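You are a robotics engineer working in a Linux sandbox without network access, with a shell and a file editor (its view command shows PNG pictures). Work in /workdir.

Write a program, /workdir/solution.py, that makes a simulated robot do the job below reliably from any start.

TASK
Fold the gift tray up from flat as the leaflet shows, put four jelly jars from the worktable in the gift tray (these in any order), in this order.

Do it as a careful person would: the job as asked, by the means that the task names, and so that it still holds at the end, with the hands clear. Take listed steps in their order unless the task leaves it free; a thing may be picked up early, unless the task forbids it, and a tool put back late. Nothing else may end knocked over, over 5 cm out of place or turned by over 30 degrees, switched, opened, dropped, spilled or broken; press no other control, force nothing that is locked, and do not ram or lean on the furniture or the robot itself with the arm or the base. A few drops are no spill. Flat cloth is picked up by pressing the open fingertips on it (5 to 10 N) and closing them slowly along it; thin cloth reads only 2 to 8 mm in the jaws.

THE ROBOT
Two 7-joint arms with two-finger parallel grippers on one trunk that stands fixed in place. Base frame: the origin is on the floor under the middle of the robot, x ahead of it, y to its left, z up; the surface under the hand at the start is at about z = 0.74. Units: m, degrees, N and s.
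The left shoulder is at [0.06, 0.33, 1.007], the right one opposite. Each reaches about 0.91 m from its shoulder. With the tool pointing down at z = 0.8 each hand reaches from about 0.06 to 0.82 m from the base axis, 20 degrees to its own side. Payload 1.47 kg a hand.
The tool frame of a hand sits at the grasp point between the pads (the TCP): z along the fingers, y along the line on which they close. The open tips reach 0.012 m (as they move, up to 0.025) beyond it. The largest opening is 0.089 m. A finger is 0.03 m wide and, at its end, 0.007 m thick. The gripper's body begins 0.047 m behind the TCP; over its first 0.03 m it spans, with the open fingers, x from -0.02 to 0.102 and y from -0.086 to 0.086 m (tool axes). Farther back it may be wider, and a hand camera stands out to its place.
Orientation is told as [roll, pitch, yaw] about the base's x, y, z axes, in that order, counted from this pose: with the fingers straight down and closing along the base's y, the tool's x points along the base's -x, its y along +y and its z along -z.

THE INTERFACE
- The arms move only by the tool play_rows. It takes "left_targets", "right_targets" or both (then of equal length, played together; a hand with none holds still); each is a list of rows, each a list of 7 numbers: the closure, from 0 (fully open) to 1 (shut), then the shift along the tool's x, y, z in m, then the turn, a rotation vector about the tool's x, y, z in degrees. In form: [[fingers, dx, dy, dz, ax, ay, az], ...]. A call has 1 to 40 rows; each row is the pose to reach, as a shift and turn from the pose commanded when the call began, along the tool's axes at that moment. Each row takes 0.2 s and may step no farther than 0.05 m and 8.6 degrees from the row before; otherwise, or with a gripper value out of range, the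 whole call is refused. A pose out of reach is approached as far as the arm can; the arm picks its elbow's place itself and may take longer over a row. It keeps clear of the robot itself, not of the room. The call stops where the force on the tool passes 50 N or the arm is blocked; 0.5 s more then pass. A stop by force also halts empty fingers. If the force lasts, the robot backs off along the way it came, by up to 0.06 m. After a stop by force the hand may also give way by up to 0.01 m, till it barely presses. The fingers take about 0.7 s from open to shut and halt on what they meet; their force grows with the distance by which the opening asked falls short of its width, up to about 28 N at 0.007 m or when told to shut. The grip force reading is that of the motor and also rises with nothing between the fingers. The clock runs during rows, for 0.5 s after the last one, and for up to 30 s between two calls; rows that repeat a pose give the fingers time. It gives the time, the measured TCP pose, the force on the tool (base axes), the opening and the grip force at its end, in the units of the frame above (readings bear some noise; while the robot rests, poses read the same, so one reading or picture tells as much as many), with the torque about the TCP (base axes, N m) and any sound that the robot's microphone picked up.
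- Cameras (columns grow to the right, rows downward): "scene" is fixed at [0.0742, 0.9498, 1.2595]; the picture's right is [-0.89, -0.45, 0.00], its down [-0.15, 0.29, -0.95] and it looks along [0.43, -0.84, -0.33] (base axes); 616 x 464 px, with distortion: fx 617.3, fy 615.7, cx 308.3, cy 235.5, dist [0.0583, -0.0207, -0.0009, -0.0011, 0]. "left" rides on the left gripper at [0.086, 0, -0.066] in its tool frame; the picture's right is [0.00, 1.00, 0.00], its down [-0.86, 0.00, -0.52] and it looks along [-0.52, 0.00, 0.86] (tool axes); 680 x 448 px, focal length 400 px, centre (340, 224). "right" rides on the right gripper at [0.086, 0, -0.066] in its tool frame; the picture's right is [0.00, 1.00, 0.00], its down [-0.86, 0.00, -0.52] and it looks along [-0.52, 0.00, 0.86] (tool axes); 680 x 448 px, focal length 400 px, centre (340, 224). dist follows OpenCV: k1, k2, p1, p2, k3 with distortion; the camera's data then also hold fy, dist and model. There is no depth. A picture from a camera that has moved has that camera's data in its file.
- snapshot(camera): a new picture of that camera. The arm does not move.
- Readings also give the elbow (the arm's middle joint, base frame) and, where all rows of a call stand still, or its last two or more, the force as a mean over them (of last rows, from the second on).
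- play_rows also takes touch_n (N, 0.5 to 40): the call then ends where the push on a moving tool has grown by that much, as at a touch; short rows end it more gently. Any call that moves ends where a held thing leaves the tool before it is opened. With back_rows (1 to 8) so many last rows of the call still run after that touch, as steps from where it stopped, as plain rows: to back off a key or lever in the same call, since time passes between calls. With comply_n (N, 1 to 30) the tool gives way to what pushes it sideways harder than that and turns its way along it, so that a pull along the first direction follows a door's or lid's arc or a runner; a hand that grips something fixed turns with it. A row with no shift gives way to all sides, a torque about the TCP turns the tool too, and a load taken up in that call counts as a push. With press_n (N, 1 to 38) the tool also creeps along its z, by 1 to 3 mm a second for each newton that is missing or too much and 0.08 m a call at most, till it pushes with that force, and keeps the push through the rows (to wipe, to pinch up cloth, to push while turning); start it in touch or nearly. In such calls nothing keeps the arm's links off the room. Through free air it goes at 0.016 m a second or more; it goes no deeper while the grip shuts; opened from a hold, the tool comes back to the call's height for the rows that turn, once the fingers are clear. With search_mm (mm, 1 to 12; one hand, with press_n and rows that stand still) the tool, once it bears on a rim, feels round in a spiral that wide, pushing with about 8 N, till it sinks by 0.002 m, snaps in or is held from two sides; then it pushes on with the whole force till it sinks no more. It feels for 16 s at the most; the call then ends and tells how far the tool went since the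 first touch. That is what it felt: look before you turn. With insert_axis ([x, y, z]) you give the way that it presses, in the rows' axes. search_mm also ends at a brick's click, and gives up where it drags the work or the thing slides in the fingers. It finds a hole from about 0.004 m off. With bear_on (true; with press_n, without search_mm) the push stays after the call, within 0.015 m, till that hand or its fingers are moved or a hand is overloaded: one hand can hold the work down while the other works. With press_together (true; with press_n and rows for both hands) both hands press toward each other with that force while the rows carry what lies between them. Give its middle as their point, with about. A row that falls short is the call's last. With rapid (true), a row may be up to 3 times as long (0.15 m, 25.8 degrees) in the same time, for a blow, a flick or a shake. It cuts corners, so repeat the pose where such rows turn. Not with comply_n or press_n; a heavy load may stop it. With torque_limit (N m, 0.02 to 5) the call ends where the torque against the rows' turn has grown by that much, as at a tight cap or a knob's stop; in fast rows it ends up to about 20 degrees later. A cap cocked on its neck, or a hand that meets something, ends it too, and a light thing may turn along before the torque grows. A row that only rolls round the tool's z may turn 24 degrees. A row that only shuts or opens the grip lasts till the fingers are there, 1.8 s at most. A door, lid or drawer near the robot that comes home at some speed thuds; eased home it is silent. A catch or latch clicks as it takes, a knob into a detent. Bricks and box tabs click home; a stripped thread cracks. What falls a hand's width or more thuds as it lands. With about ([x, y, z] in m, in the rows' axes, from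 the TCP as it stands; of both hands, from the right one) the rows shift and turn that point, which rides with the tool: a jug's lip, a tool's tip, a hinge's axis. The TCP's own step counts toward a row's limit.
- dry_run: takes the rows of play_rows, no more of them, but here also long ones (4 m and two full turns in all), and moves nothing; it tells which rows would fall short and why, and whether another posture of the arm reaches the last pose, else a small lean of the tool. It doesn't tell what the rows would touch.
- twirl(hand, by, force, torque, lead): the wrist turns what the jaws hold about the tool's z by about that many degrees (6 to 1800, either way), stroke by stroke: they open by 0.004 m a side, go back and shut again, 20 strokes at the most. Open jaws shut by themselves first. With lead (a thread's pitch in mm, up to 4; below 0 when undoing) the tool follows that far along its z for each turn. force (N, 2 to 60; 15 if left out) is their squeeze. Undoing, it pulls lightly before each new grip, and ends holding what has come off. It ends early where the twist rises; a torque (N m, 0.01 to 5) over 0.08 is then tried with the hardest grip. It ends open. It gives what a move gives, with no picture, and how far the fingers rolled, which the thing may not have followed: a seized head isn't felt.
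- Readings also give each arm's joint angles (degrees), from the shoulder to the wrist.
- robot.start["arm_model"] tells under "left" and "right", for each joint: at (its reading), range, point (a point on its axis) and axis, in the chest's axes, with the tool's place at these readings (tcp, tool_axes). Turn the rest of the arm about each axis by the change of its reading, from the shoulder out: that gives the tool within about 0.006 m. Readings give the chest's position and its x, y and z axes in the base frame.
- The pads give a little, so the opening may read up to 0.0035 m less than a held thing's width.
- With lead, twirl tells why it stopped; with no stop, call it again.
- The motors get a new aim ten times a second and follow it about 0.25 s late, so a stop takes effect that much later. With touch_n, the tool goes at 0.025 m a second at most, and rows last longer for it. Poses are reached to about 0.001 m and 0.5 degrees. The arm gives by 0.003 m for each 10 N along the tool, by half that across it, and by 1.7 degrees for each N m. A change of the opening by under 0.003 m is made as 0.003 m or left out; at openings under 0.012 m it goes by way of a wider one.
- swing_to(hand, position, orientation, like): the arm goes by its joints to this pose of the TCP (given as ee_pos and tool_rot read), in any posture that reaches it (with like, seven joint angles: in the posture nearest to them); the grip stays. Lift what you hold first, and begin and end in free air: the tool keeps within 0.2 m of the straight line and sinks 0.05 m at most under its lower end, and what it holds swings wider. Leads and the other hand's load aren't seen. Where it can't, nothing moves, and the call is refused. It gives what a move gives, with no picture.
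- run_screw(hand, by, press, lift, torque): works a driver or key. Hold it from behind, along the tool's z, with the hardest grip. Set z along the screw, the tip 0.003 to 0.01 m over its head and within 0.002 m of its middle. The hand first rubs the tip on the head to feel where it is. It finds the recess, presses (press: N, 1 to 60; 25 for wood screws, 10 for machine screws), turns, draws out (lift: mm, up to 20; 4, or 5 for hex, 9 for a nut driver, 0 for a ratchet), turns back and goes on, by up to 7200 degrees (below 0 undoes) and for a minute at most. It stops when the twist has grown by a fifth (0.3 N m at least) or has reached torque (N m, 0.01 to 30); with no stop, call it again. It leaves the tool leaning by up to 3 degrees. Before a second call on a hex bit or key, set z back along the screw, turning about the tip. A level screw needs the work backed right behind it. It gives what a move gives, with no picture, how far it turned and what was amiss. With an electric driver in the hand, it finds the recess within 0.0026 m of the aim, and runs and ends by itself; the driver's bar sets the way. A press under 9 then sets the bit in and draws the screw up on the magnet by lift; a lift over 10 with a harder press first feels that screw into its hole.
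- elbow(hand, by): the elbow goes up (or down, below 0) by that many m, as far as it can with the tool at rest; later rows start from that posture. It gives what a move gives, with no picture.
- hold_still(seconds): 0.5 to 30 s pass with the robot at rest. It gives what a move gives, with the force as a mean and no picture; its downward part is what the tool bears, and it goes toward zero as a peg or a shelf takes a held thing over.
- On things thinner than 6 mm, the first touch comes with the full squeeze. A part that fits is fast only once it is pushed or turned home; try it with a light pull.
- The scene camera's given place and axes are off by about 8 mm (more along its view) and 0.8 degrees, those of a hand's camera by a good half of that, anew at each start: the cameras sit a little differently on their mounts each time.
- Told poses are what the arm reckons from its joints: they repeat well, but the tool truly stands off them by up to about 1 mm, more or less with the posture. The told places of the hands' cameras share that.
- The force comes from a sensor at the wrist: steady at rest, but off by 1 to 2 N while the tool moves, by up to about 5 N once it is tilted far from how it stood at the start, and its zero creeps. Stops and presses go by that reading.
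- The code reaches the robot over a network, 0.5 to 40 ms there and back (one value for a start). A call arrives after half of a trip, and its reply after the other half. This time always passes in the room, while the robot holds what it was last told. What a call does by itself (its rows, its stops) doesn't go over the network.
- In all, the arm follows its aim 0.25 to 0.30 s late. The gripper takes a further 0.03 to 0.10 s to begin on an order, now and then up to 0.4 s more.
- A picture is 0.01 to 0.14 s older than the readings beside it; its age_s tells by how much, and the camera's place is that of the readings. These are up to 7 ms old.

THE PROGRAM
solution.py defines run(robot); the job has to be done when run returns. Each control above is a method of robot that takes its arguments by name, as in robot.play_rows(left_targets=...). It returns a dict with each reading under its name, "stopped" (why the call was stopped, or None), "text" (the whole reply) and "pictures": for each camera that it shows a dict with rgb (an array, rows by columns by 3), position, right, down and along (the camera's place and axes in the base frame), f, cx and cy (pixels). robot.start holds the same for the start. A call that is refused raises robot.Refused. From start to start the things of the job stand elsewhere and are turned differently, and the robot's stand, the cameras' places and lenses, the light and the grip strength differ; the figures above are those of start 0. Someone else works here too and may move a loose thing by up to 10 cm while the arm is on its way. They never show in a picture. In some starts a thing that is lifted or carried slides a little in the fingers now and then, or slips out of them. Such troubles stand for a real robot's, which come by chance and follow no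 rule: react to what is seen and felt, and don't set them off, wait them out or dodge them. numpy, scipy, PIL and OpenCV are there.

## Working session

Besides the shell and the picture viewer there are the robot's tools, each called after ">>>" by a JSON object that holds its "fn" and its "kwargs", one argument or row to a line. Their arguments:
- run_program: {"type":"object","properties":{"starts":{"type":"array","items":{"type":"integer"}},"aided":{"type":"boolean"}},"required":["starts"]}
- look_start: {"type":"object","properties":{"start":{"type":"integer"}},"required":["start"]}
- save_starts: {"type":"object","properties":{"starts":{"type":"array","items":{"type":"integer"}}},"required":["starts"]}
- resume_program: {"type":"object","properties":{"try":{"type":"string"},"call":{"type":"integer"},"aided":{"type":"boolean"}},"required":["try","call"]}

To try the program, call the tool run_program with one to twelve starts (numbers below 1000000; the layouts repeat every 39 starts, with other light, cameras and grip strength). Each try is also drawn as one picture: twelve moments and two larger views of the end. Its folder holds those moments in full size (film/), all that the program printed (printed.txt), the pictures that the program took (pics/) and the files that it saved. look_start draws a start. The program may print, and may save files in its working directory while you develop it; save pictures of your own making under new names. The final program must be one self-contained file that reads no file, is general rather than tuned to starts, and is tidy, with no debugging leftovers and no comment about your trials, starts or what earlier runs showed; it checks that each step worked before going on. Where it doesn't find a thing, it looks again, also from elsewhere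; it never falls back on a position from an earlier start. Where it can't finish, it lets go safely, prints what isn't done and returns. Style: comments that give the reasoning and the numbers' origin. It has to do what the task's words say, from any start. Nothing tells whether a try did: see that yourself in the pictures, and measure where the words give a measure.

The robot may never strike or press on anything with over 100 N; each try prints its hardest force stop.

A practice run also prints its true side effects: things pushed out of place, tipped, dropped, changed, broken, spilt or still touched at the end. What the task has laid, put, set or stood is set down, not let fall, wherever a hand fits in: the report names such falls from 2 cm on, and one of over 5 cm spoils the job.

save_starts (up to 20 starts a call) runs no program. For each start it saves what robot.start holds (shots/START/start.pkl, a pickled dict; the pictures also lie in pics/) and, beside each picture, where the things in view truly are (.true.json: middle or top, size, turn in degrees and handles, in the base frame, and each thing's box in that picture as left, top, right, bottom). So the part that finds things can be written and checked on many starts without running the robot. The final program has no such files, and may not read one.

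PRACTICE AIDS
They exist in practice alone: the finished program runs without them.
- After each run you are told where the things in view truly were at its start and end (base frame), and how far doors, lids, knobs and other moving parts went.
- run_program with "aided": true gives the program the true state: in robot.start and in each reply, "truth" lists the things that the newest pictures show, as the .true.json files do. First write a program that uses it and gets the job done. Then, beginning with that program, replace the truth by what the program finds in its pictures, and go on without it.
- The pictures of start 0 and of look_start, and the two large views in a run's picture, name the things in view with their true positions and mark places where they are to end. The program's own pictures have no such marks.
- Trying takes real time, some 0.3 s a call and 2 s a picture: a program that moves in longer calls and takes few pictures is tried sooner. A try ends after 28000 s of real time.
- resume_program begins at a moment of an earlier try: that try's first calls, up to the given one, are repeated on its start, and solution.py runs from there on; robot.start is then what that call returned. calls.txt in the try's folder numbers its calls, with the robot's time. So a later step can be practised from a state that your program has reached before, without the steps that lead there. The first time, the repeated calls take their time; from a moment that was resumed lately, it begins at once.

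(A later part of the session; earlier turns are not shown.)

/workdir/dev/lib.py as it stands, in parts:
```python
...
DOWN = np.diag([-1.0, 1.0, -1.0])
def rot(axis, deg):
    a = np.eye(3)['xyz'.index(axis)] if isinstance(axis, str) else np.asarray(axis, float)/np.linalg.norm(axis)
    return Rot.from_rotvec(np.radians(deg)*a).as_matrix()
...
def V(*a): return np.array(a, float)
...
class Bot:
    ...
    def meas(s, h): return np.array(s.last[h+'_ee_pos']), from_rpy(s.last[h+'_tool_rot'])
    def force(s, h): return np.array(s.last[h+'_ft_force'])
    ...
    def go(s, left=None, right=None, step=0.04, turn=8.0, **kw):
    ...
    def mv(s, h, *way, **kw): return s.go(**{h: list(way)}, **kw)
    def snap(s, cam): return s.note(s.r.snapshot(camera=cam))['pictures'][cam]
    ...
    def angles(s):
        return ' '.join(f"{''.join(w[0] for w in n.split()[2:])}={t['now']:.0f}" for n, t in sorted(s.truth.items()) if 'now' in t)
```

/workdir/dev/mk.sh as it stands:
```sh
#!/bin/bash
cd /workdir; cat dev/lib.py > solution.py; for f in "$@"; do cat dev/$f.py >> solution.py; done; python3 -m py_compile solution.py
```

```bash
cd /workdir
cat > dev/kin.py <<'E'
import pickle, numpy as np
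exec(open('/workdir/dev/lib.py').read())
from scipy.optimize import least_squares
st=pickle.load(open('/workdir/shots/0/start.pkl','rb')); AM=st['arm_model']; CH=np.array(st['chest position'])
def rod(a,t):
    K=np.array([[0,-a[2],a[1]],[a[2],0,-a[0]],[-a[1],a[0],0]]); return np.eye(3)+np.sin(t)*K+(1-np.cos(t))*K@K
def fk(h,q,full=False):
    m=AM[h]; R=np.eye(3); t=np.zeros(3); pts=[]; axs=[]
    for i in range(7):
        a=np.array(m['axis'][i]); a/=np.linalg.norm(a); p=np.array(m['point'][i])
        pts.append(R@p+t+CH); axs.append(R@a)
        Ri=rod(a,np.radians(q[i]-m['at'][i])); t=R@(p-Ri@p)+t; R=R@Ri
    P=R@np.array(m['tcp'])+t+CH; RR=R@np.array(m['tool_axes']).T
    return (P,RR,np.array(pts),np.array(axs)) if full else (P,RR)
def ik(h,p,R,q0=None,it=60):
    q=np.array(AM[h]['at'] if q0 is None else q0,float); lo,hi=np.array(AM[h]['range']).T
    for _ in range(it):
        P,RR,pts,axs=fk(h,q,True)
        e=np.r_[p-P,0.3*Rot.from_matrix(R@RR.T).as_rotvec()]
        if np.linalg.norm(e)<2e-4: break
        J=np.vstack([np.cross(axs,P-pts).T,0.3*axs.T])
        dq=np.degrees(J.T@np.linalg.solve(J@J.T+1e-4*np.eye(6),e)); dq*=min(1,12/np.abs(dq).max())
        q=np.clip(q+dq,lo,hi)
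    return q,np.linalg.norm(e)
if __name__=='__main__':
    P,R,pts,axs=fk('left',AM['left']['at'],True)
    print('upper',np.linalg.norm(pts[3]-pts[0]),'fore',np.linalg.norm(pts[4]-pts[3]),'wrist',pts[4]-P)
    for x in (0.4,0.5,0.55,0.6,0.65,0.7,0.75,0.8,0.85,0.9):
        out=[]
        for y in (0.2,0.0,-0.15):
            ok=[]
            for lean in range(-60,61,10):
                Rr=rot('y',lean)@DOWN; p=V(x,y,0.755)-Rr[:,2]*0.0246
                q,e=ik('left',p,Rr)
                if e<1e-3: ok.append(lean)
            out.append((y,(ok[0],ok[-1]) if ok else None))
        print(x,out)
E
python3 dev/kin.py
```

```text
upper 0.29763847197565035 fore 0.35113762259262393 wrist [-0.0661  0.0377  0.2467]
0.4 [(0.2, (-60, 60)), (0.0, (-60, 60)), (-0.15, (-60, 40))]
0.5 [(0.2, (-60, 50)), (0.0, (-60, 40)), (-0.15, (-60, 20))]
0.55 [(0.2, (-60, 40)), (0.0, (-60, 30)), (-0.15, (-60, 10))]
0.6 [(0.2, (-60, 30)), (0.0, (-60, 20)), (-0.15, (-60, 0))]
0.65 [(0.2, (-60, 20)), (0.0, (-60, 10)), (-0.15, (-60, -10))]
0.7 [(0.2, (-60, 10)), (0.0, (-60, 0)), (-0.15, (-60, -30))]
0.75 [(0.2, (-60, 0)), (0.0, (-60, -10)), (-0.15, (-60, -40))]
0.8 [(0.2, (-60, -10)), (0.0, (-60, -30)), (-0.15, None)]
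0.85 [(0.2, (-60, -20)), (0.0, (-60, -40)), (-0.15, None)]
0.9 [(0.2, (-60, -40)), (0.0, None), (-0.15, None)]
```

```bash
cd /workdir; cat > dev/top.py <<'E'
import pickle,json,numpy as np,cv2,sys
def proj(pic,P):
    d=P-pic['position']; x=d@pic['right']; y=d@pic['down']; z=np.maximum(d@pic['along'],1e-3)
    x=x/z;y=y/z
    if 'dist' in pic:
        k1,k2,p1,p2,k3=pic['dist']; r2=x*x+y*y; f=1+k1*r2+k2*r2*r2
        x,y=np.where(r2<1,x*f+2*p1*x*y+p2*(r2+2*x*x),9),y*f+p1*(r2+2*y*y)+2*p2*x*y
    return pic['f']*x+pic['cx'],pic.get('fy',pic['f'])*y+pic['cy']
def top(pic,res=0.004,z=0.74):
    xs=np.arange(1.05,0.25,-res); ys=np.arange(0.55,-0.55,-res)
    X,Y=np.meshgrid(xs,ys,indexing='ij'); u,v=proj(pic,np.dstack([X,Y,X*0+z]))
    return cv2.remap(pic['rgb'],u.astype('f4'),v.astype('f4'),cv2.INTER_LINEAR)
if __name__=='__main__':
    ims=[]
    for s in range(39):
        st=pickle.load(open(f'shots/{s}/start.pkl','rb')); im=top(st['pictures']['scene']).copy()
        for x in (0.3,0.4,0.5): cv2.line(im,(0,int((1.05-x)/0.004)),(12,int((1.05-x)/0.004)),(0,255,0))
        for x in (0.4,): cv2.line(im,(0,int((1.05-x)/0.004)),(275,int((1.05-x)/0.004)),(0,155,0))
        cv2.putText(im,str(s),(2,14),0,0.5,(0,255,255),1); ims.append(im)
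    ims+= [ims[0]*0]*3
    cv2.imwrite('dev/a.png',np.vstack([np.hstack(ims[i*7:i*7+7]) for i in range(6)])[...,::-1])
E
python3 dev/top.py
```

```text
(no output)
```

View /workdir/dev/a.png

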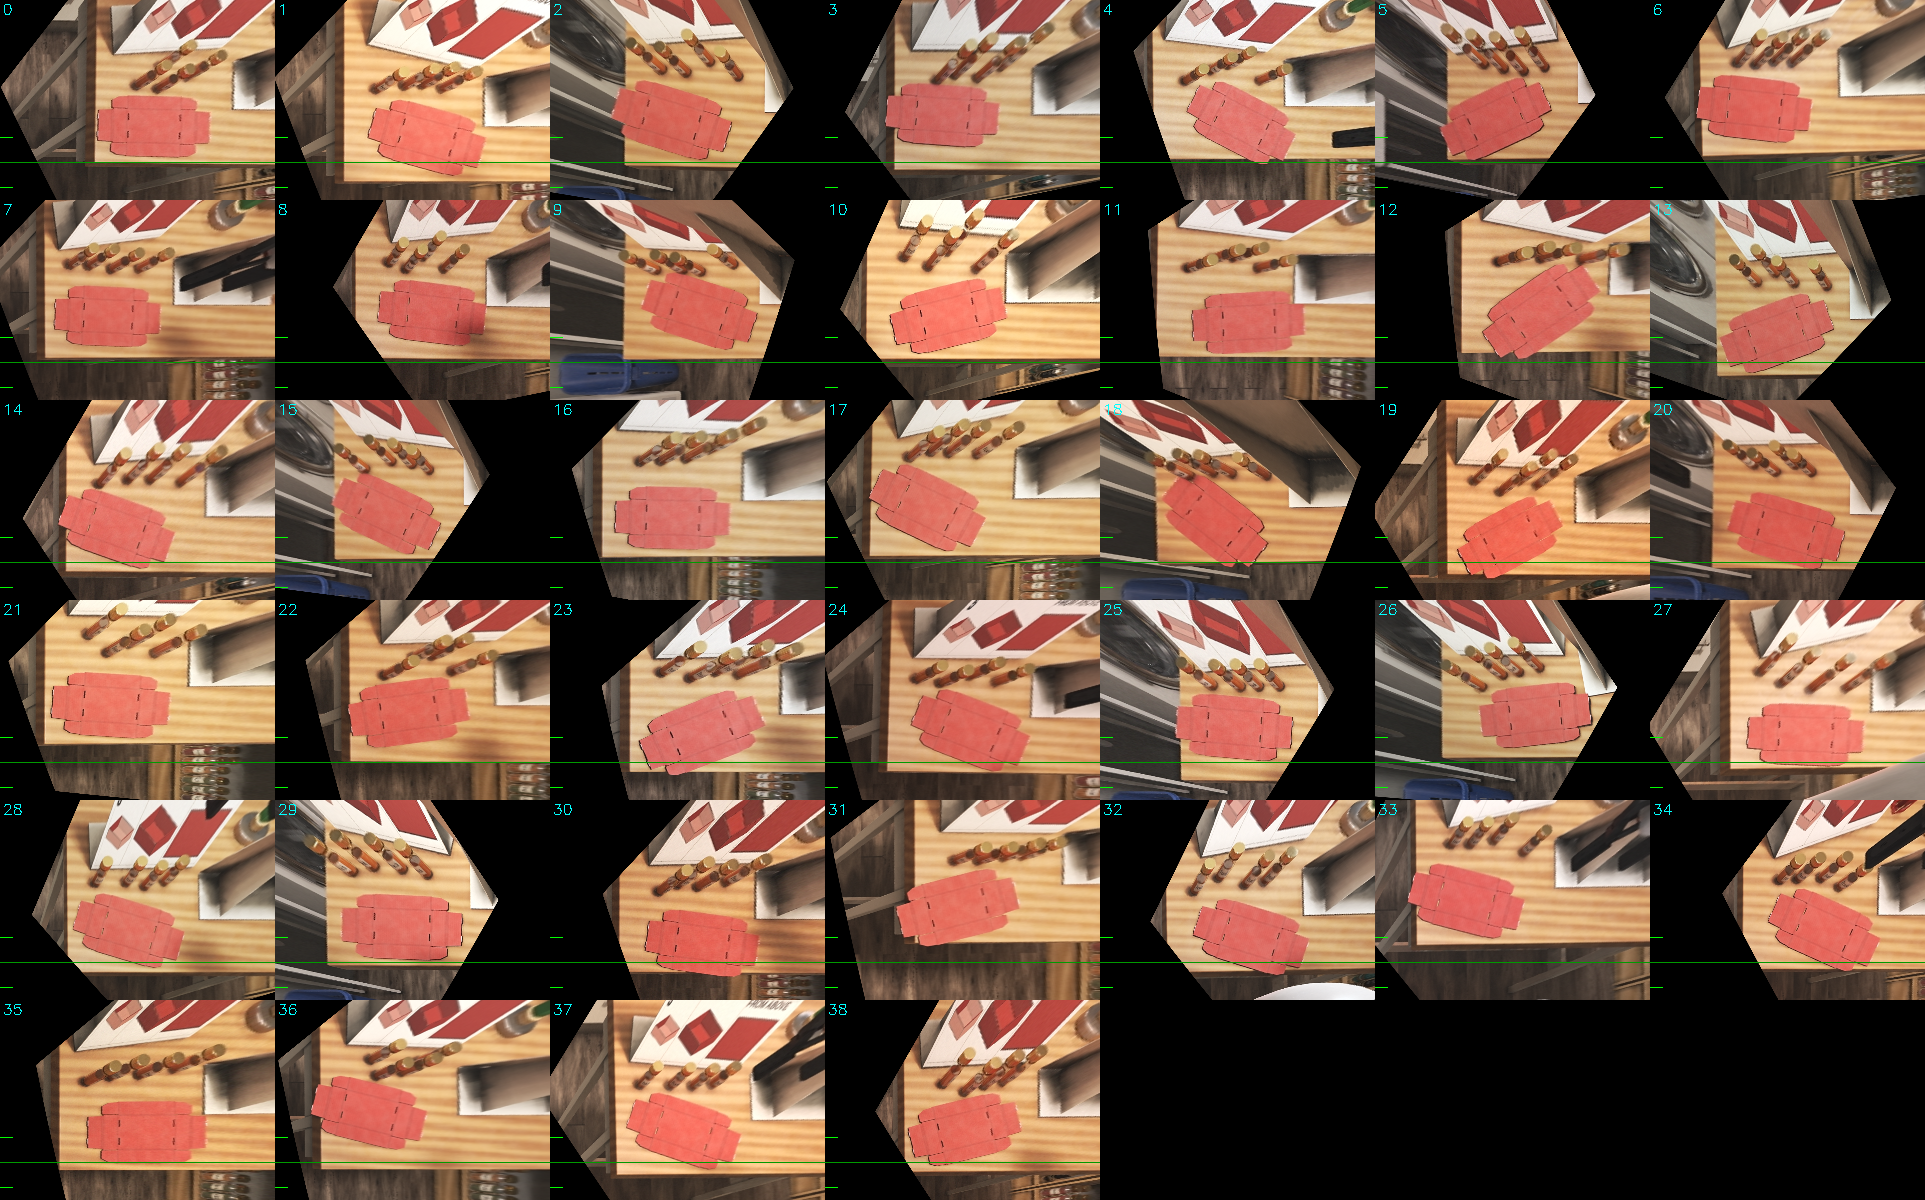

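```bash
cd /workdir
cat > dev/ld.py <<'E'
import json,numpy as np,cv2
def load(path):
    d=json.load(open(path.replace('.png','.json')))
    d={k:(np.array(v) if isinstance(v,list) else v) for k,v in d.items()}
    d['rgb']=cv2.imread(path)[...,::-1].copy(); return d
E
python3 - <<'E'
import sys; sys.path.insert(0,'/workdir/dev')
from ld import *; from top import proj
p=load('runs/004_start0/pics/004_left.png'); res=0.00025
xs=np.arange(0.43,0.66,res); ys=np.arange(0.03,0.20,res)
X,Y=np.meshgrid(xs,ys,indexing='ij'); u,v=proj(p,np.dstack([X,Y,X*0+0.743]))
a=cv2.remap(p['rgb'],u.astype('f4'),v.astype('f4'),cv2.INTER_CUBIC)
for k in range(0,920,40): cv2.line(a,(0,k),(8,k),(0,0,255)); cv2.putText(a,'%.2f'%xs[k],(10,k+4),0,0.35,(0,0,255))
for k in range(0,680,40): cv2.line(a,(k,0),(k,8),(0,0,255)); cv2.putText(a,'%.2f'%ys[k],(k-10,20),0,0.35,(0,0,255))
p=load('runs/004_start0/pics/011_left.png'); res=0.001
xs=np.arange(-0.1,0.82,res); ys=np.arange(-0.5,0.2,res)
X,Y=np.meshgrid(xs,ys,indexing='ij'); u,v=proj(p,np.dstack([X,Y,X*0+0.74]))
b=cv2.remap(p['rgb'],u.astype('f4'),v.astype('f4'),cv2.INTER_CUBIC)
for k in range(0,920,50): cv2.line(b,(0,k),(700,k),(0,90,255)); cv2.putText(b,'%.2f'%xs[k],(10,k+4),0,0.35,(0,255,255))
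n=min(len(a),len(b)); cv2.imwrite('dev/a.png',np.hstack([a[:n],b[:n]])[...,::-1])
E
```

```text
(no output)
```

View /workdir/dev/a.png

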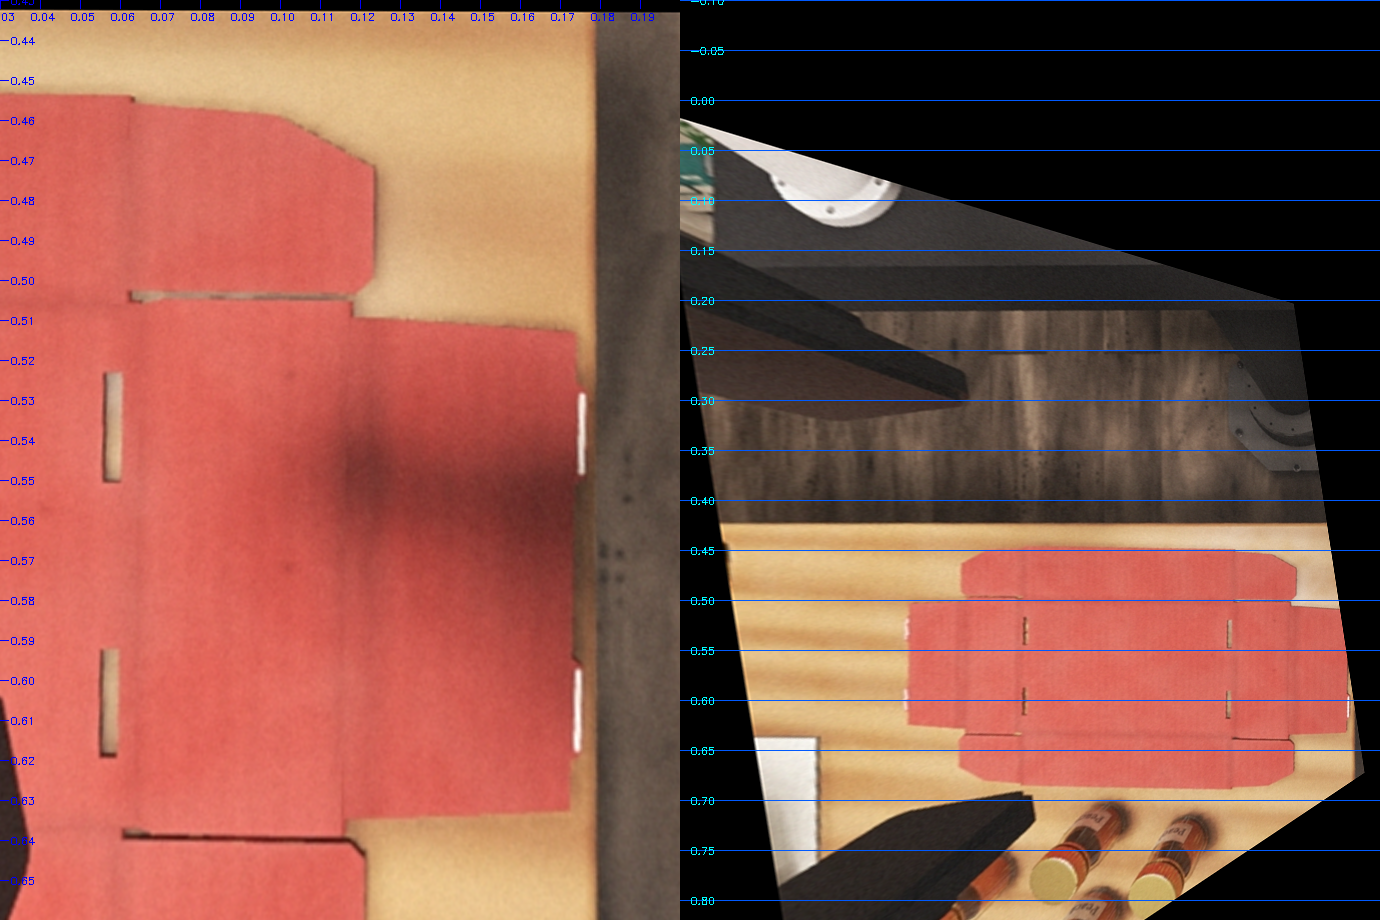

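```bash
cd /workdir
cat > dev/tr.py <<'E'
ZT = 0.74; OPEN = 0.0888
def tiplen(g): return 0.0246-0.0544+np.sqrt(0.055**2-(OPEN*(1-g)/2-0.0085)**2)
def yaw(a): return rot('z', a)@DOWN
def cs(a): return np.cos(np.radians(a)), np.sin(np.radians(a))
class Tray:
    def __init__(s, b): s.b = b; s.update()
    def update(s):
        g = s.b.truth['gift tray']; s.c = V(*g['centre'][:2], ZT)
        s.th = (g['yaw']+90+90) % 180-90
        s.R = rot('z', s.th)
    def P(s, x, y, z): return s.c + s.R@V(x, y, z)
    def tip(s, x, y, z, R=DOWN, g=1, off=(0,0,0)):
        Rw = s.R@R
        return (s.P(x, y, z) - Rw@(V(0, 0, tiplen(g))+V(*off)), Rw, g)
    def tell(s, tag):
        g = s.b.truth['gift tray']; print(tag, g['centre'], g['yaw'], g['tilt'], s.b.angles())
STILL = [(None,)]*3
def hold(b, T, h, x, y, R, g, N, z=0.003):
    b.mv(h, T.tip(x, y, z+0.002, R, g))
    b.mv(h, *STILL, press_n=3)
    p0 = b.meas(h)[0]
    b.mv(h, *STILL, press_n=N, bear_on=True)
    for k in range(1):
        F = b.force(h); d = V(F[0], F[1], 0)/2500 - (b.meas(h)[0]-p0)*V(1,1,0)*0
        b.mv(h, (b.cmd[h][0]+d,), *STILL[:2], press_n=N, bear_on=True)
        print('hold', F, '->', b.force(h), (b.meas(h)[0]-p0)*1000)
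def up(b, h, z=0.075):
    p = b.meas(h)[0].copy(); p[2] = ZT+z+0.0246; b.mv(h, (p,))
E
cat > dev/e6.py <<'E'
FRONT=0.42
def ramp(T, hx, L, sgn, a, lean, y, R0, d=0.014):
    """closed finger's narrow side under a long flap whose free edge points to sgn*X when flat"""
    c, s_ = cs(a); out = V(sgn*c, 0, s_); under = V(sgn*s_, 0, -c)
    R = rot('y', sgn*lean)@R0
    H = V(hx, y, 0.0015)+0.0015*under
    p = H+L*out+d*R[:, 2] if a < 90-lean else H+(L-d)*out
    return T.tip(*p, R, 1, off=(-0.015*sgn*np.sign(R0[0, 0]), 0, 0))
def run(robot):
    b = Bot(robot); b.snap('scene'); T = Tray(b); R180=yaw(180)
    b.go(left=[(None,yaw(90)),(V(0.5,0.12,0.9),R180)], right=[(None,yaw(-90),1),(V(0.42,-0.22,0.9),R180,1)])
    b.mv('left', T.tip(0.02,0,0.03,R180,0), T.tip(0.02,0,0.004,R180,0))
    b.mv('left', *STILL, press_n=5)
    T.c=V(FRONT+0.045-0.006,0,ZT); T.R=np.eye(3)
    p=T.tip(0.02,0,0.003,R180,0); p[0][2]=b.cmd['left'][0][2]
    b.mv('left', p, step=0.008, turn=3, press_n=5); up(b,'left',0.02)
    b.snap('scene'); T.update(); T.tell('dragged')
    # crease the back wall
    b.mv('left', T.tip(0.088,0.05,0.02,R180,0)); hold(b,T,'left',0.088,0.05,R180,0,25); b.snap('scene'); T.update()
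    f=lambda a: ramp(T,0.0664,0.186,-1,a,35-a*0.3,-0.085,R180)
    p=f(-3); b.mv('right',(p[0]+V(-0.015,0,0.08),p[1],1),(p[0]+V(-0.015,0,0),p[1],1),p)
    for a in (10,20,30,45,60):
        b.mv('right', f(a-5), f(a), step=0.015); print(a, b.force('right'), b.force('left'), b.truth['gift tray back wall']['now'])
    b.mv('right', *[f(a) for a in range(55,-6,-5)], step=0.02); b.snap('scene'); T.tell('lowered')
    p=f(-5); b.mv('right',(p[0]+V(-0.02,0,0),p[1],1),(p[0]+V(-0.03,0,0.1),p[1],1))
    up(b,'left',0.05); b.snap('scene'); T.update(); T.tell('free')
    b.mv('left', T.tip(0.015,0.05,0.05,R180,0)); hold(b,T,'left',0.015,0.05,R180,0,35); b.snap('scene'); T.update()
    f=lambda a: ramp(T,-0.0664,0.0535,-1,a,max(0,40-a*0.4),-0.085,R180)
    p=f(-10); b.mv('right',(p[0]+V(-0.015,0,0.08),p[1],1),(p[0]+V(-0.015,0,0),p[1],1),p)
    last=-10
    for a in (10,20,30,45,60,75,90,70,50,105,80,60,120,100,80,135,110,80):
        b.mv('right', *[f(x) for x in np.linspace(last,a,2+int(abs(a-last)/6))[1:]]); last=a
        print(a, b.force('right'), b.truth['gift tray front wall']['now'], b.truth['gift tray']['centre'], b.truth['gift tray']['yaw'])
    robot.hold_still(seconds=10); b.snap('scene'); T.tell('end')
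E
dev/mk.sh tr e6
```

```text
(no output)
```

>>> {"fn": "run_program", "kwargs": {
  "starts": [0],
  "aided": true
}}

```text
start 0: the program ran to its end; ended at 81 s after 51 calls; force stops 0; side effects: gift is still touched; gift front is still touched; picture: runs/014_start0/film.png
truly, at the start (base frame, m): gift tray middle [0.564, -0.047, 0.741], turned -91.0 degrees; jelly jar middle [0.733, 0.012, 0.768], turned -73.0 degrees; gift tray inside top [0.568, -0.047, 0.743], turned -91.0 degrees; jelly jar middle [0.806, -0.077, 0.768], turned -88.0 degrees; jelly jar middle [0.769, -0.182, 0.768], turned -62.0 degrees; jelly jar middle [0.72, -0.071, 0.768], turned -85.0 degrees; gift tray right front ear middle [0.47, -0.18, 0.741], turned to 0.0 degrees (shut 90.0, open 0.0); gift tray left front ear middle [0.474, 0.089, 0.741], turned to 0.0 degrees (shut 90.0, open 0.0); gift tray left wall top middle [0.567, 0.118, 0.741], turned to 0.0 degrees (shut 90.0, open 0.0); gift tray left outer wall middle [0.566, 0.088, 0.741], turned to 0.0 degrees (shut 90.0, open 0.0); gift tray right wall top middle [0.562, -0.212, 0.741], turned to 0.0 degrees (shut 90.0, open 0.0); gift tray left inner wall middle [0.567, 0.147, 0.741], turned to 0.0 degrees (shut 90.0, open 0.0); gift tray right inner wall middle [0.561, -0.241, 0.741], turned to 0.0 degrees (shut 90.0, open 0.0); gift tray right outer wall middle [0.562, -0.182, 0.741], turned to 0.0 degrees (shut 90.0, open 0.0); gift tray front wall middle [0.471, -0.046, 0.741], turned to 0.0 degrees (shut 90.0, open 0.0); gift tray left back ear middle [0.658, 0.086, 0.741], turned to 0.0 degrees (shut 90.0, open 0.0)
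truly, at the end (base frame, m): gift tray middle [0.482, -0.015, 0.741], turned -87.0 degrees; jelly jar middle [0.733, 0.012, 0.768], turned -73.0 degrees; gift tray inside top [0.485, -0.015, 0.743], turned -87.0 degrees; jelly jar middle [0.806, -0.077, 0.768], turned -88.0 degrees; jelly jar middle [0.769, -0.182, 0.768], turned -62.0 degrees; jelly jar middle [0.72, -0.071, 0.768], turned -85.0 degrees; gift tray right front ear middle [0.414, -0.153, 0.766], turned to -0.2 degrees (shut 90.0, open 0.0); gift tray left outer wall middle [0.475, 0.12, 0.742], turned to 0.4 degrees (shut 90.0, open 0.0); gift tray back wall middle [0.573, -0.011, 0.751], turned to 20.2 degrees (shut 90.0, open 0.0); gift tray front wall middle [0.407, -0.018, 0.767], turned to 72.8 degrees (shut 90.0, open 0.0); gift tray left back ear middle [0.565, 0.124, 0.75], turned to 0.4 degrees (shut 90.0, open 0.0); gift tray left wall top middle [0.474, 0.15, 0.742], turned to -0.0 degrees (shut 90.0, open 0.0); gift tray left front ear middle [0.401, 0.116, 0.766], turned to -0.2 degrees (shut 90.0, open 0.0); gift tray right outer wall middle [0.488, -0.15, 0.742], turned to 0.3 degrees (shut 90.0, open 0.0); gift tray right wall top middle [0.489, -0.18, 0.742], turned to -0.0 degrees (shut 90.0, open 0.0); gift tray left inner wall middle [0.473, 0.179, 0.742], turned to -0.0 degrees (shut 90.0, open 0.0)
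truly, parts that move: gift tray right front ear turns from 90 (shut) to 0 (open) degrees: 0 at the start, -0.2 to 0 on the way, -0.2 at the end; gift tray left front ear turns from 90 (shut) to 0 (open) degrees: 0 at the start, -0.2 to 0 on the way, -0.2 at the end; gift tray left wall top turns from 90 (shut) to 0 (open) degrees: 0 at the start, 0 to 0 on the way, -0 at the end; gift tray left outer wall turns from 90 (shut) to 0 (open) degrees: 0 at the start, 0 to 4.6 on the way, 0.4 at the end; gift tray right wall top turns from 90 (shut) to 0 (open) degrees: 0 at the start, 0 to 0 on the way, -0 at the end; gift tray left inner wall turns from 90 (shut) to 0 (open) degrees: 0 at the start, 0 to 0 on the way, -0 at the end; gift tray right inner wall turns from 90 (shut) to 0 (open) degrees: 0 at the start, 0 to 0 on the way, -0 at the end; gift tray right outer wall turns from 90 (shut) to 0 (open) degrees: 0 at the start, 0 to 1.9 on the way, 0.3 at the end
dragged [0.48, -0.015, 0.741] -89.0 0 bw=0 fw=0 lbe=0 lfe=0 liw=0 low=0 lwt=0 rbe=0 rfe=0 riw=-0 row=0 rwt=0
hold [-8.   4.7 24. ] -> [-2.8  2.2 24.5] [ 1.8 -0.9 -0.4]
10 [-2.3  0.4  0. ] [-2.   1.9 23.2] 8.3
20 [-2.8 -1.2 -0.7] [-1.9  1.8 23.5] 17.3
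30 [-1.4  0.8 -0.9] [-1.8  1.4 24.1] 27.7
45 [-1.8 -0.5 -0.6] [-1.1  1.3 24. ] 42.5
60 [-2.  -0.3 -0.7] [-1.3  1.6 25.7] 57.0
lowered [0.487, -0.018, 0.765] -89.0 20 bw=20 fw=1 lbe=0 lfe=0 liw=-0 low=4 lwt=-0 rbe=0 rfe=0 riw=-0 row=2 rwt=-0
  SHORT left [-0.0047  0.0039 -0.0186] t: 34.8
free [0.476, -0.013, 0.741] -89.0 0 bw=20 fw=1 lbe=0 lfe=0 liw=-0 low=0 lwt=-0 rbe=0 rfe=-0 riw=-0 row=0 rwt=-0
hold [-10.    5.5  31.2] -> [-5.7  3.1 33.8] [ 1.  -1.2 -0.9]
10 [-2.9  0.  -1.8] 5.0 [0.477, -0.014, 0.741] -89.0
20 [-3.2 -0.6 -3.7] 12.0 [0.478, -0.014, 0.741] -89.0
30 [-5.  -1.7 -4.1] 18.4 [0.479, -0.014, 0.741] -88.0
45 [-6.3 -3.3 -2.4] 31.8 [0.48, -0.014, 0.741] -88.0
60 [-7.6 -1.6  0.8] 47.5 [0.481, -0.015, 0.741] -87.0
75 [-4.5  0.3 -0.3] 65.7 [0.481, -0.015, 0.741] -87.0
90 [-4.9 -0.4  2.2] 80.1 [0.481, -0.015, 0.741] -87.0
70 [-1.9  0.6 -1.2] 61.7 [0.481, -0.015, 0.741] -87.0
50 [-0.8  0.1  0.1] 41.6 [0.481, -0.015, 0.741] -87.0
105 [-5.  -0.6  2.5] 90.7 [0.481, -0.015, 0.741] -87.0
80 [-2.1  0.   0.2] 70.9 [0.481, -0.015, 0.741] -87.0
60 [-0.5  0.1 -0.5] 51.8 [0.481, -0.015, 0.741] -87.0
120 [-4.1 -0.6  3.1] 107.1 [0.481, -0.015, 0.741] -87.0
100 [-2.2  0.2 -0.1] 89.0 [0.481, -0.015, 0.741] -87.0
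80 [-1.8 -0.6  0.6] 71.1 [0.481, -0.015, 0.741] -87.0
135 [-3.2  0.2  4.7] 123.0 [0.481, -0.015, 0.741] -87.0
110 [-2.5  0.9  0. ] 98.4 [0.481, -0.015, 0.741] -87.0
80 [-1.2  0.4 -0.2] 72.5 [0.481, -0.015, 0.741] -87.0
end [0.482, -0.015, 0.741] -87.0 0 bw=20 fw=73 lbe=0 lfe=-0 liw=-0 low=0 lwt=-0 rbe=0 rfe=-0 riw=-0 row=0 rwt=-0
```

```bash
cd /workdir; ls dev runs; cat dev/lib.py; cat dev/tr.py; cat dev/e6.py; cat dev/mk.sh
```

```text
dev:
a.png
e1.py
e2.py
e3.py
e4.py
e5.py
e6.py
geo.py
kin.py
ld.py
lib.py
m0.png
m1.png
m2.png
m3.png
mk.sh
mont.py
summ.py
top.py
tr.py

runs:
003_start0
004_start0
005_start0
006_start0
007_start0
008_start0
009_start0
010_start0
011_start0
012_start0
013_start0
014_start0
import numpy as np, cv2, json
from scipy.spatial.transform import Rotation as Rot
np.set_printoptions(precision=4, suppress=True, linewidth=200)
DOWN = np.diag([-1.0, 1.0, -1.0])
def rot(axis, deg):
    a = np.eye(3)['xyz'.index(axis)] if isinstance(axis, str) else np.asarray(axis, float)/np.linalg.norm(axis)
    return Rot.from_rotvec(np.radians(deg)*a).as_matrix()
def from_rpy(rpy): return Rot.from_euler('xyz', rpy, degrees=True).as_matrix() @ DOWN
def to_rpy(R): return Rot.from_matrix(R @ DOWN).as_euler('xyz', degrees=True)
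def V(*a): return np.array(a, float)
def axes(z, x):
    z = np.asarray(z, float)/np.linalg.norm(z); x = np.asarray(x, float); x = x - z*(x@z); x /= np.linalg.norm(x)
    return np.c_[x, np.cross(z, x), z]
class Bot:
    def __init__(s, robot):
        s.r = robot; s.last = robot.start; s.cmd = {}; s.truth = {}
        for h in ('left', 'right'):
            s.cmd[h] = [*s.meas(h), float(np.clip(1 - s.last[h+'_opening']/0.0888, 0, 1))]
        s.note(robot.start)
    def note(s, rep):
        if 'left_ee_pos' in rep: s.last = rep
        t = rep.get('truth')
        if t:
            if isinstance(t, dict): t = t['things']
            s.things = t
            for x in t: s.truth[x['name']] = x
        return rep
    def meas(s, h): return np.array(s.last[h+'_ee_pos']), from_rpy(s.last[h+'_tool_rot'])
    def force(s, h): return np.array(s.last[h+'_ft_force'])
    def dense(s, h, way, step, turn):
        p0, R0, g0 = s.cmd[h]; out = []
        for w in way:
            p, R, g = [a if a is not None else b for a, b in zip((list(w)+[None]*3)[:3], (p0, R0, g0))]
            p = np.asarray(p, float); rv = Rot.from_matrix(R0.T@R).as_rotvec()
            n = max(1, int(np.ceil(max(np.linalg.norm(p-p0)/step, np.degrees(np.linalg.norm(rv))/turn)-1e-6)))
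            for k in range(1, n+1):
                out.append((p0+(p-p0)*k/n, R0@Rot.from_rotvec(rv*k/n).as_matrix(), g))
            p0, R0, g0 = p, R, g
        return out
    def rows(s, h, ps):
        p0, R0, _ = s.cmd[h]
        return [[float(g), *map(float, R0.T@(p-p0)), *map(float, Rot.from_matrix(R0.T@R).as_rotvec(degrees=True))] for p, R, g in ps]
    def go(s, left=None, right=None, step=0.04, turn=8.0, **kw):
        ps = {h: s.dense(h, w, step, turn) for h, w in (('left', left), ('right', right)) if w is not None}
        n = max(map(len, ps.values()))
        for h in ps: ps[h] += [ps[h][-1]]*(n-len(ps[h]))
        for i in range(0, n, 40):
            rep = s.note(s.r.play_rows(**{h+'_targets': s.rows(h, ps[h][i:i+40]) for h in ps}, **kw))
            for h in ps:
                s.cmd[h] = list(ps[h][i:i+40][-1])
                mp, mR = s.meas(h)
                if rep['stopped'] or 'press_n' in kw or 'comply_n' in kw or np.linalg.norm(mp-s.cmd[h][0]) > 0.008:
                    if not rep['stopped'] and not kw: print('  SHORT', h, mp-s.cmd[h][0], rep['text'].split('\n')[0])
                    s.cmd[h][:2] = mp, mR
            if rep['stopped']:
                print('  stop:', rep['stopped'][11:75]) if 'as much as was asked' not in rep['stopped'] else None; break
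        return rep
    def mv(s, h, *way, **kw): return s.go(**{h: list(way)}, **kw)
    def snap(s, cam): return s.note(s.r.snapshot(camera=cam))['pictures'][cam]
    def show(s, tag, hs=('left', 'right')):
        print(tag, ' | '.join(f"{h[0]} p{s.meas(h)[0]} F{s.force(h)} o{s.last[h+'_opening']}" for h in hs))
    def angles(s):
        return ' '.join(f"{''.join(w[0] for w in n.split()[2:])}={t['now']:.0f}" for n, t in sorted(s.truth.items()) if 'now' in t)
ZT = 0.74; OPEN = 0.0888
def tiplen(g): return 0.0246-0.0544+np.sqrt(0.055**2-(OPEN*(1-g)/2-0.0085)**2)
def yaw(a): return rot('z', a)@DOWN
def cs(a): return np.cos(np.radians(a)), np.sin(np.radians(a))
class Tray:
    def __init__(s, b): s.b = b; s.update()
    def update(s):
        g = s.b.truth['gift tray']; s.c = V(*g['centre'][:2], ZT)
        s.th = (g['yaw']+90+90) % 180-90
        s.R = rot('z', s.th)
    def P(s, x, y, z): return s.c + s.R@V(x, y, z)
    def tip(s, x, y, z, R=DOWN, g=1, off=(0,0,0)):
        Rw = s.R@R
        return (s.P(x, y, z) - Rw@(V(0, 0, tiplen(g))+V(*off)), Rw, g)
    def tell(s, tag):
        g = s.b.truth['gift tray']; print(tag, g['centre'], g['yaw'], g['tilt'], s.b.angles())
STILL = [(None,)]*3
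def hold(b, T, h, x, y, R, g, N, z=0.003):
    b.mv(h, T.tip(x, y, z+0.002, R, g))
    b.mv(h, *STILL, press_n=3)
    p0 = b.meas(h)[0]
    b.mv(h, *STILL, press_n=N, bear_on=True)
    for k in range(1):
        F = b.force(h); d = V(F[0], F[1], 0)/2500 - (b.meas(h)[0]-p0)*V(1,1,0)*0
        b.mv(h, (b.cmd[h][0]+d,), *STILL[:2], press_n=N, bear_on=True)
        print('hold', F, '->', b.force(h), (b.meas(h)[0]-p0)*1000)
def up(b, h, z=0.075):
    p = b.meas(h)[0].copy(); p[2] = ZT+z+0.0246; b.mv(h, (p,))
FRONT=0.42
def ramp(T, hx, L, sgn, a, lean, y, R0, d=0.014):
    """closed finger's narrow side under a long flap whose free edge points to sgn*X when flat"""
    c, s_ = cs(a); out = V(sgn*c, 0, s_); under = V(sgn*s_, 0, -c)
    R = rot('y', sgn*lean)@R0
    H = V(hx, y, 0.0015)+0.0015*under
    p = H+L*out+d*R[:, 2] if a < 90-lean else H+(L-d)*out
    return T.tip(*p, R, 1, off=(-0.015*sgn*np.sign(R0[0, 0]), 0, 0))
def run(robot):
    b = Bot(robot); b.snap('scene'); T = Tray(b); R180=yaw(180)
    b.go(left=[(None,yaw(90)),(V(0.5,0.12,0.9),R180)], right=[(None,yaw(-90),1),(V(0.42,-0.22,0.9),R180,1)])
    b.mv('left', T.tip(0.02,0,0.03,R180,0), T.tip(0.02,0,0.004,R180,0))
    b.mv('left', *STILL, press_n=5)
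    T.c=V(FRONT+0.045-0.006,0,ZT); T.R=np.eye(3)
    p=T.tip(0.02,0,0.003,R180,0); p[0][2]=b.cmd['left'][0][2]
    b.mv('left', p, step=0.008, turn=3, press_n=5); up(b,'left',0.02)
    b.snap('scene'); T.update(); T.tell('dragged')
    # crease the back wall
    b.mv('left', T.tip(0.088,0.05,0.02,R180,0)); hold(b,T,'left',0.088,0.05,R180,0,25); b.snap('scene'); T.update()
    f=lambda a: ramp(T,0.0664,0.186,-1,a,35-a*0.3,-0.085,R180)
    p=f(-3); b.mv('right',(p[0]+V(-0.015,0,0.08),p[1],1),(p[0]+V(-0.015,0,0),p[1],1),p)
    for a in (10,20,30,45,60):
        b.mv('right', f(a-5), f(a), step=0.015); print(a, b.force('right'), b.force('left'), b.truth['gift tray back wall']['now'])
    b.mv('right', *[f(a) for a in range(55,-6,-5)], step=0.02); b.snap('scene'); T.tell('lowered')
    p=f(-5); b.mv('right',(p[0]+V(-0.02,0,0),p[1],1),(p[0]+V(-0.03,0,0.1),p[1],1))
    up(b,'left',0.05); b.snap('scene'); T.update(); T.tell('free')
    b.mv('left', T.tip(0.015,0.05,0.05,R180,0)); hold(b,T,'left',0.015,0.05,R180,0,35); b.snap('scene'); T.update()
    f=lambda a: ramp(T,-0.0664,0.0535,-1,a,max(0,40-a*0.4),-0.085,R180)
    p=f(-10); b.mv('right',(p[0]+V(-0.015,0,0.08),p[1],1),(p[0]+V(-0.015,0,0),p[1],1),p)
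    last=-10
    for a in (10,20,30,45,60,75,90,70,50,105,80,60,120,100,80,135,110,80):
        b.mv('right', *[f(x) for x in np.linspace(last,a,2+int(abs(a-last)/6))[1:]]); last=a
        print(a, b.force('right'), b.truth['gift tray front wall']['now'], b.truth['gift tray']['centre'], b.truth['gift tray']['yaw'])
    robot.hold_still(seconds=10); b.snap('scene'); T.tell('end')
#!/bin/bash
cd /workdir; cat dev/lib.py > solution.py; for f in "$@"; do cat dev/$f.py >> solution.py; done; python3 -m py_compile solution.py
```

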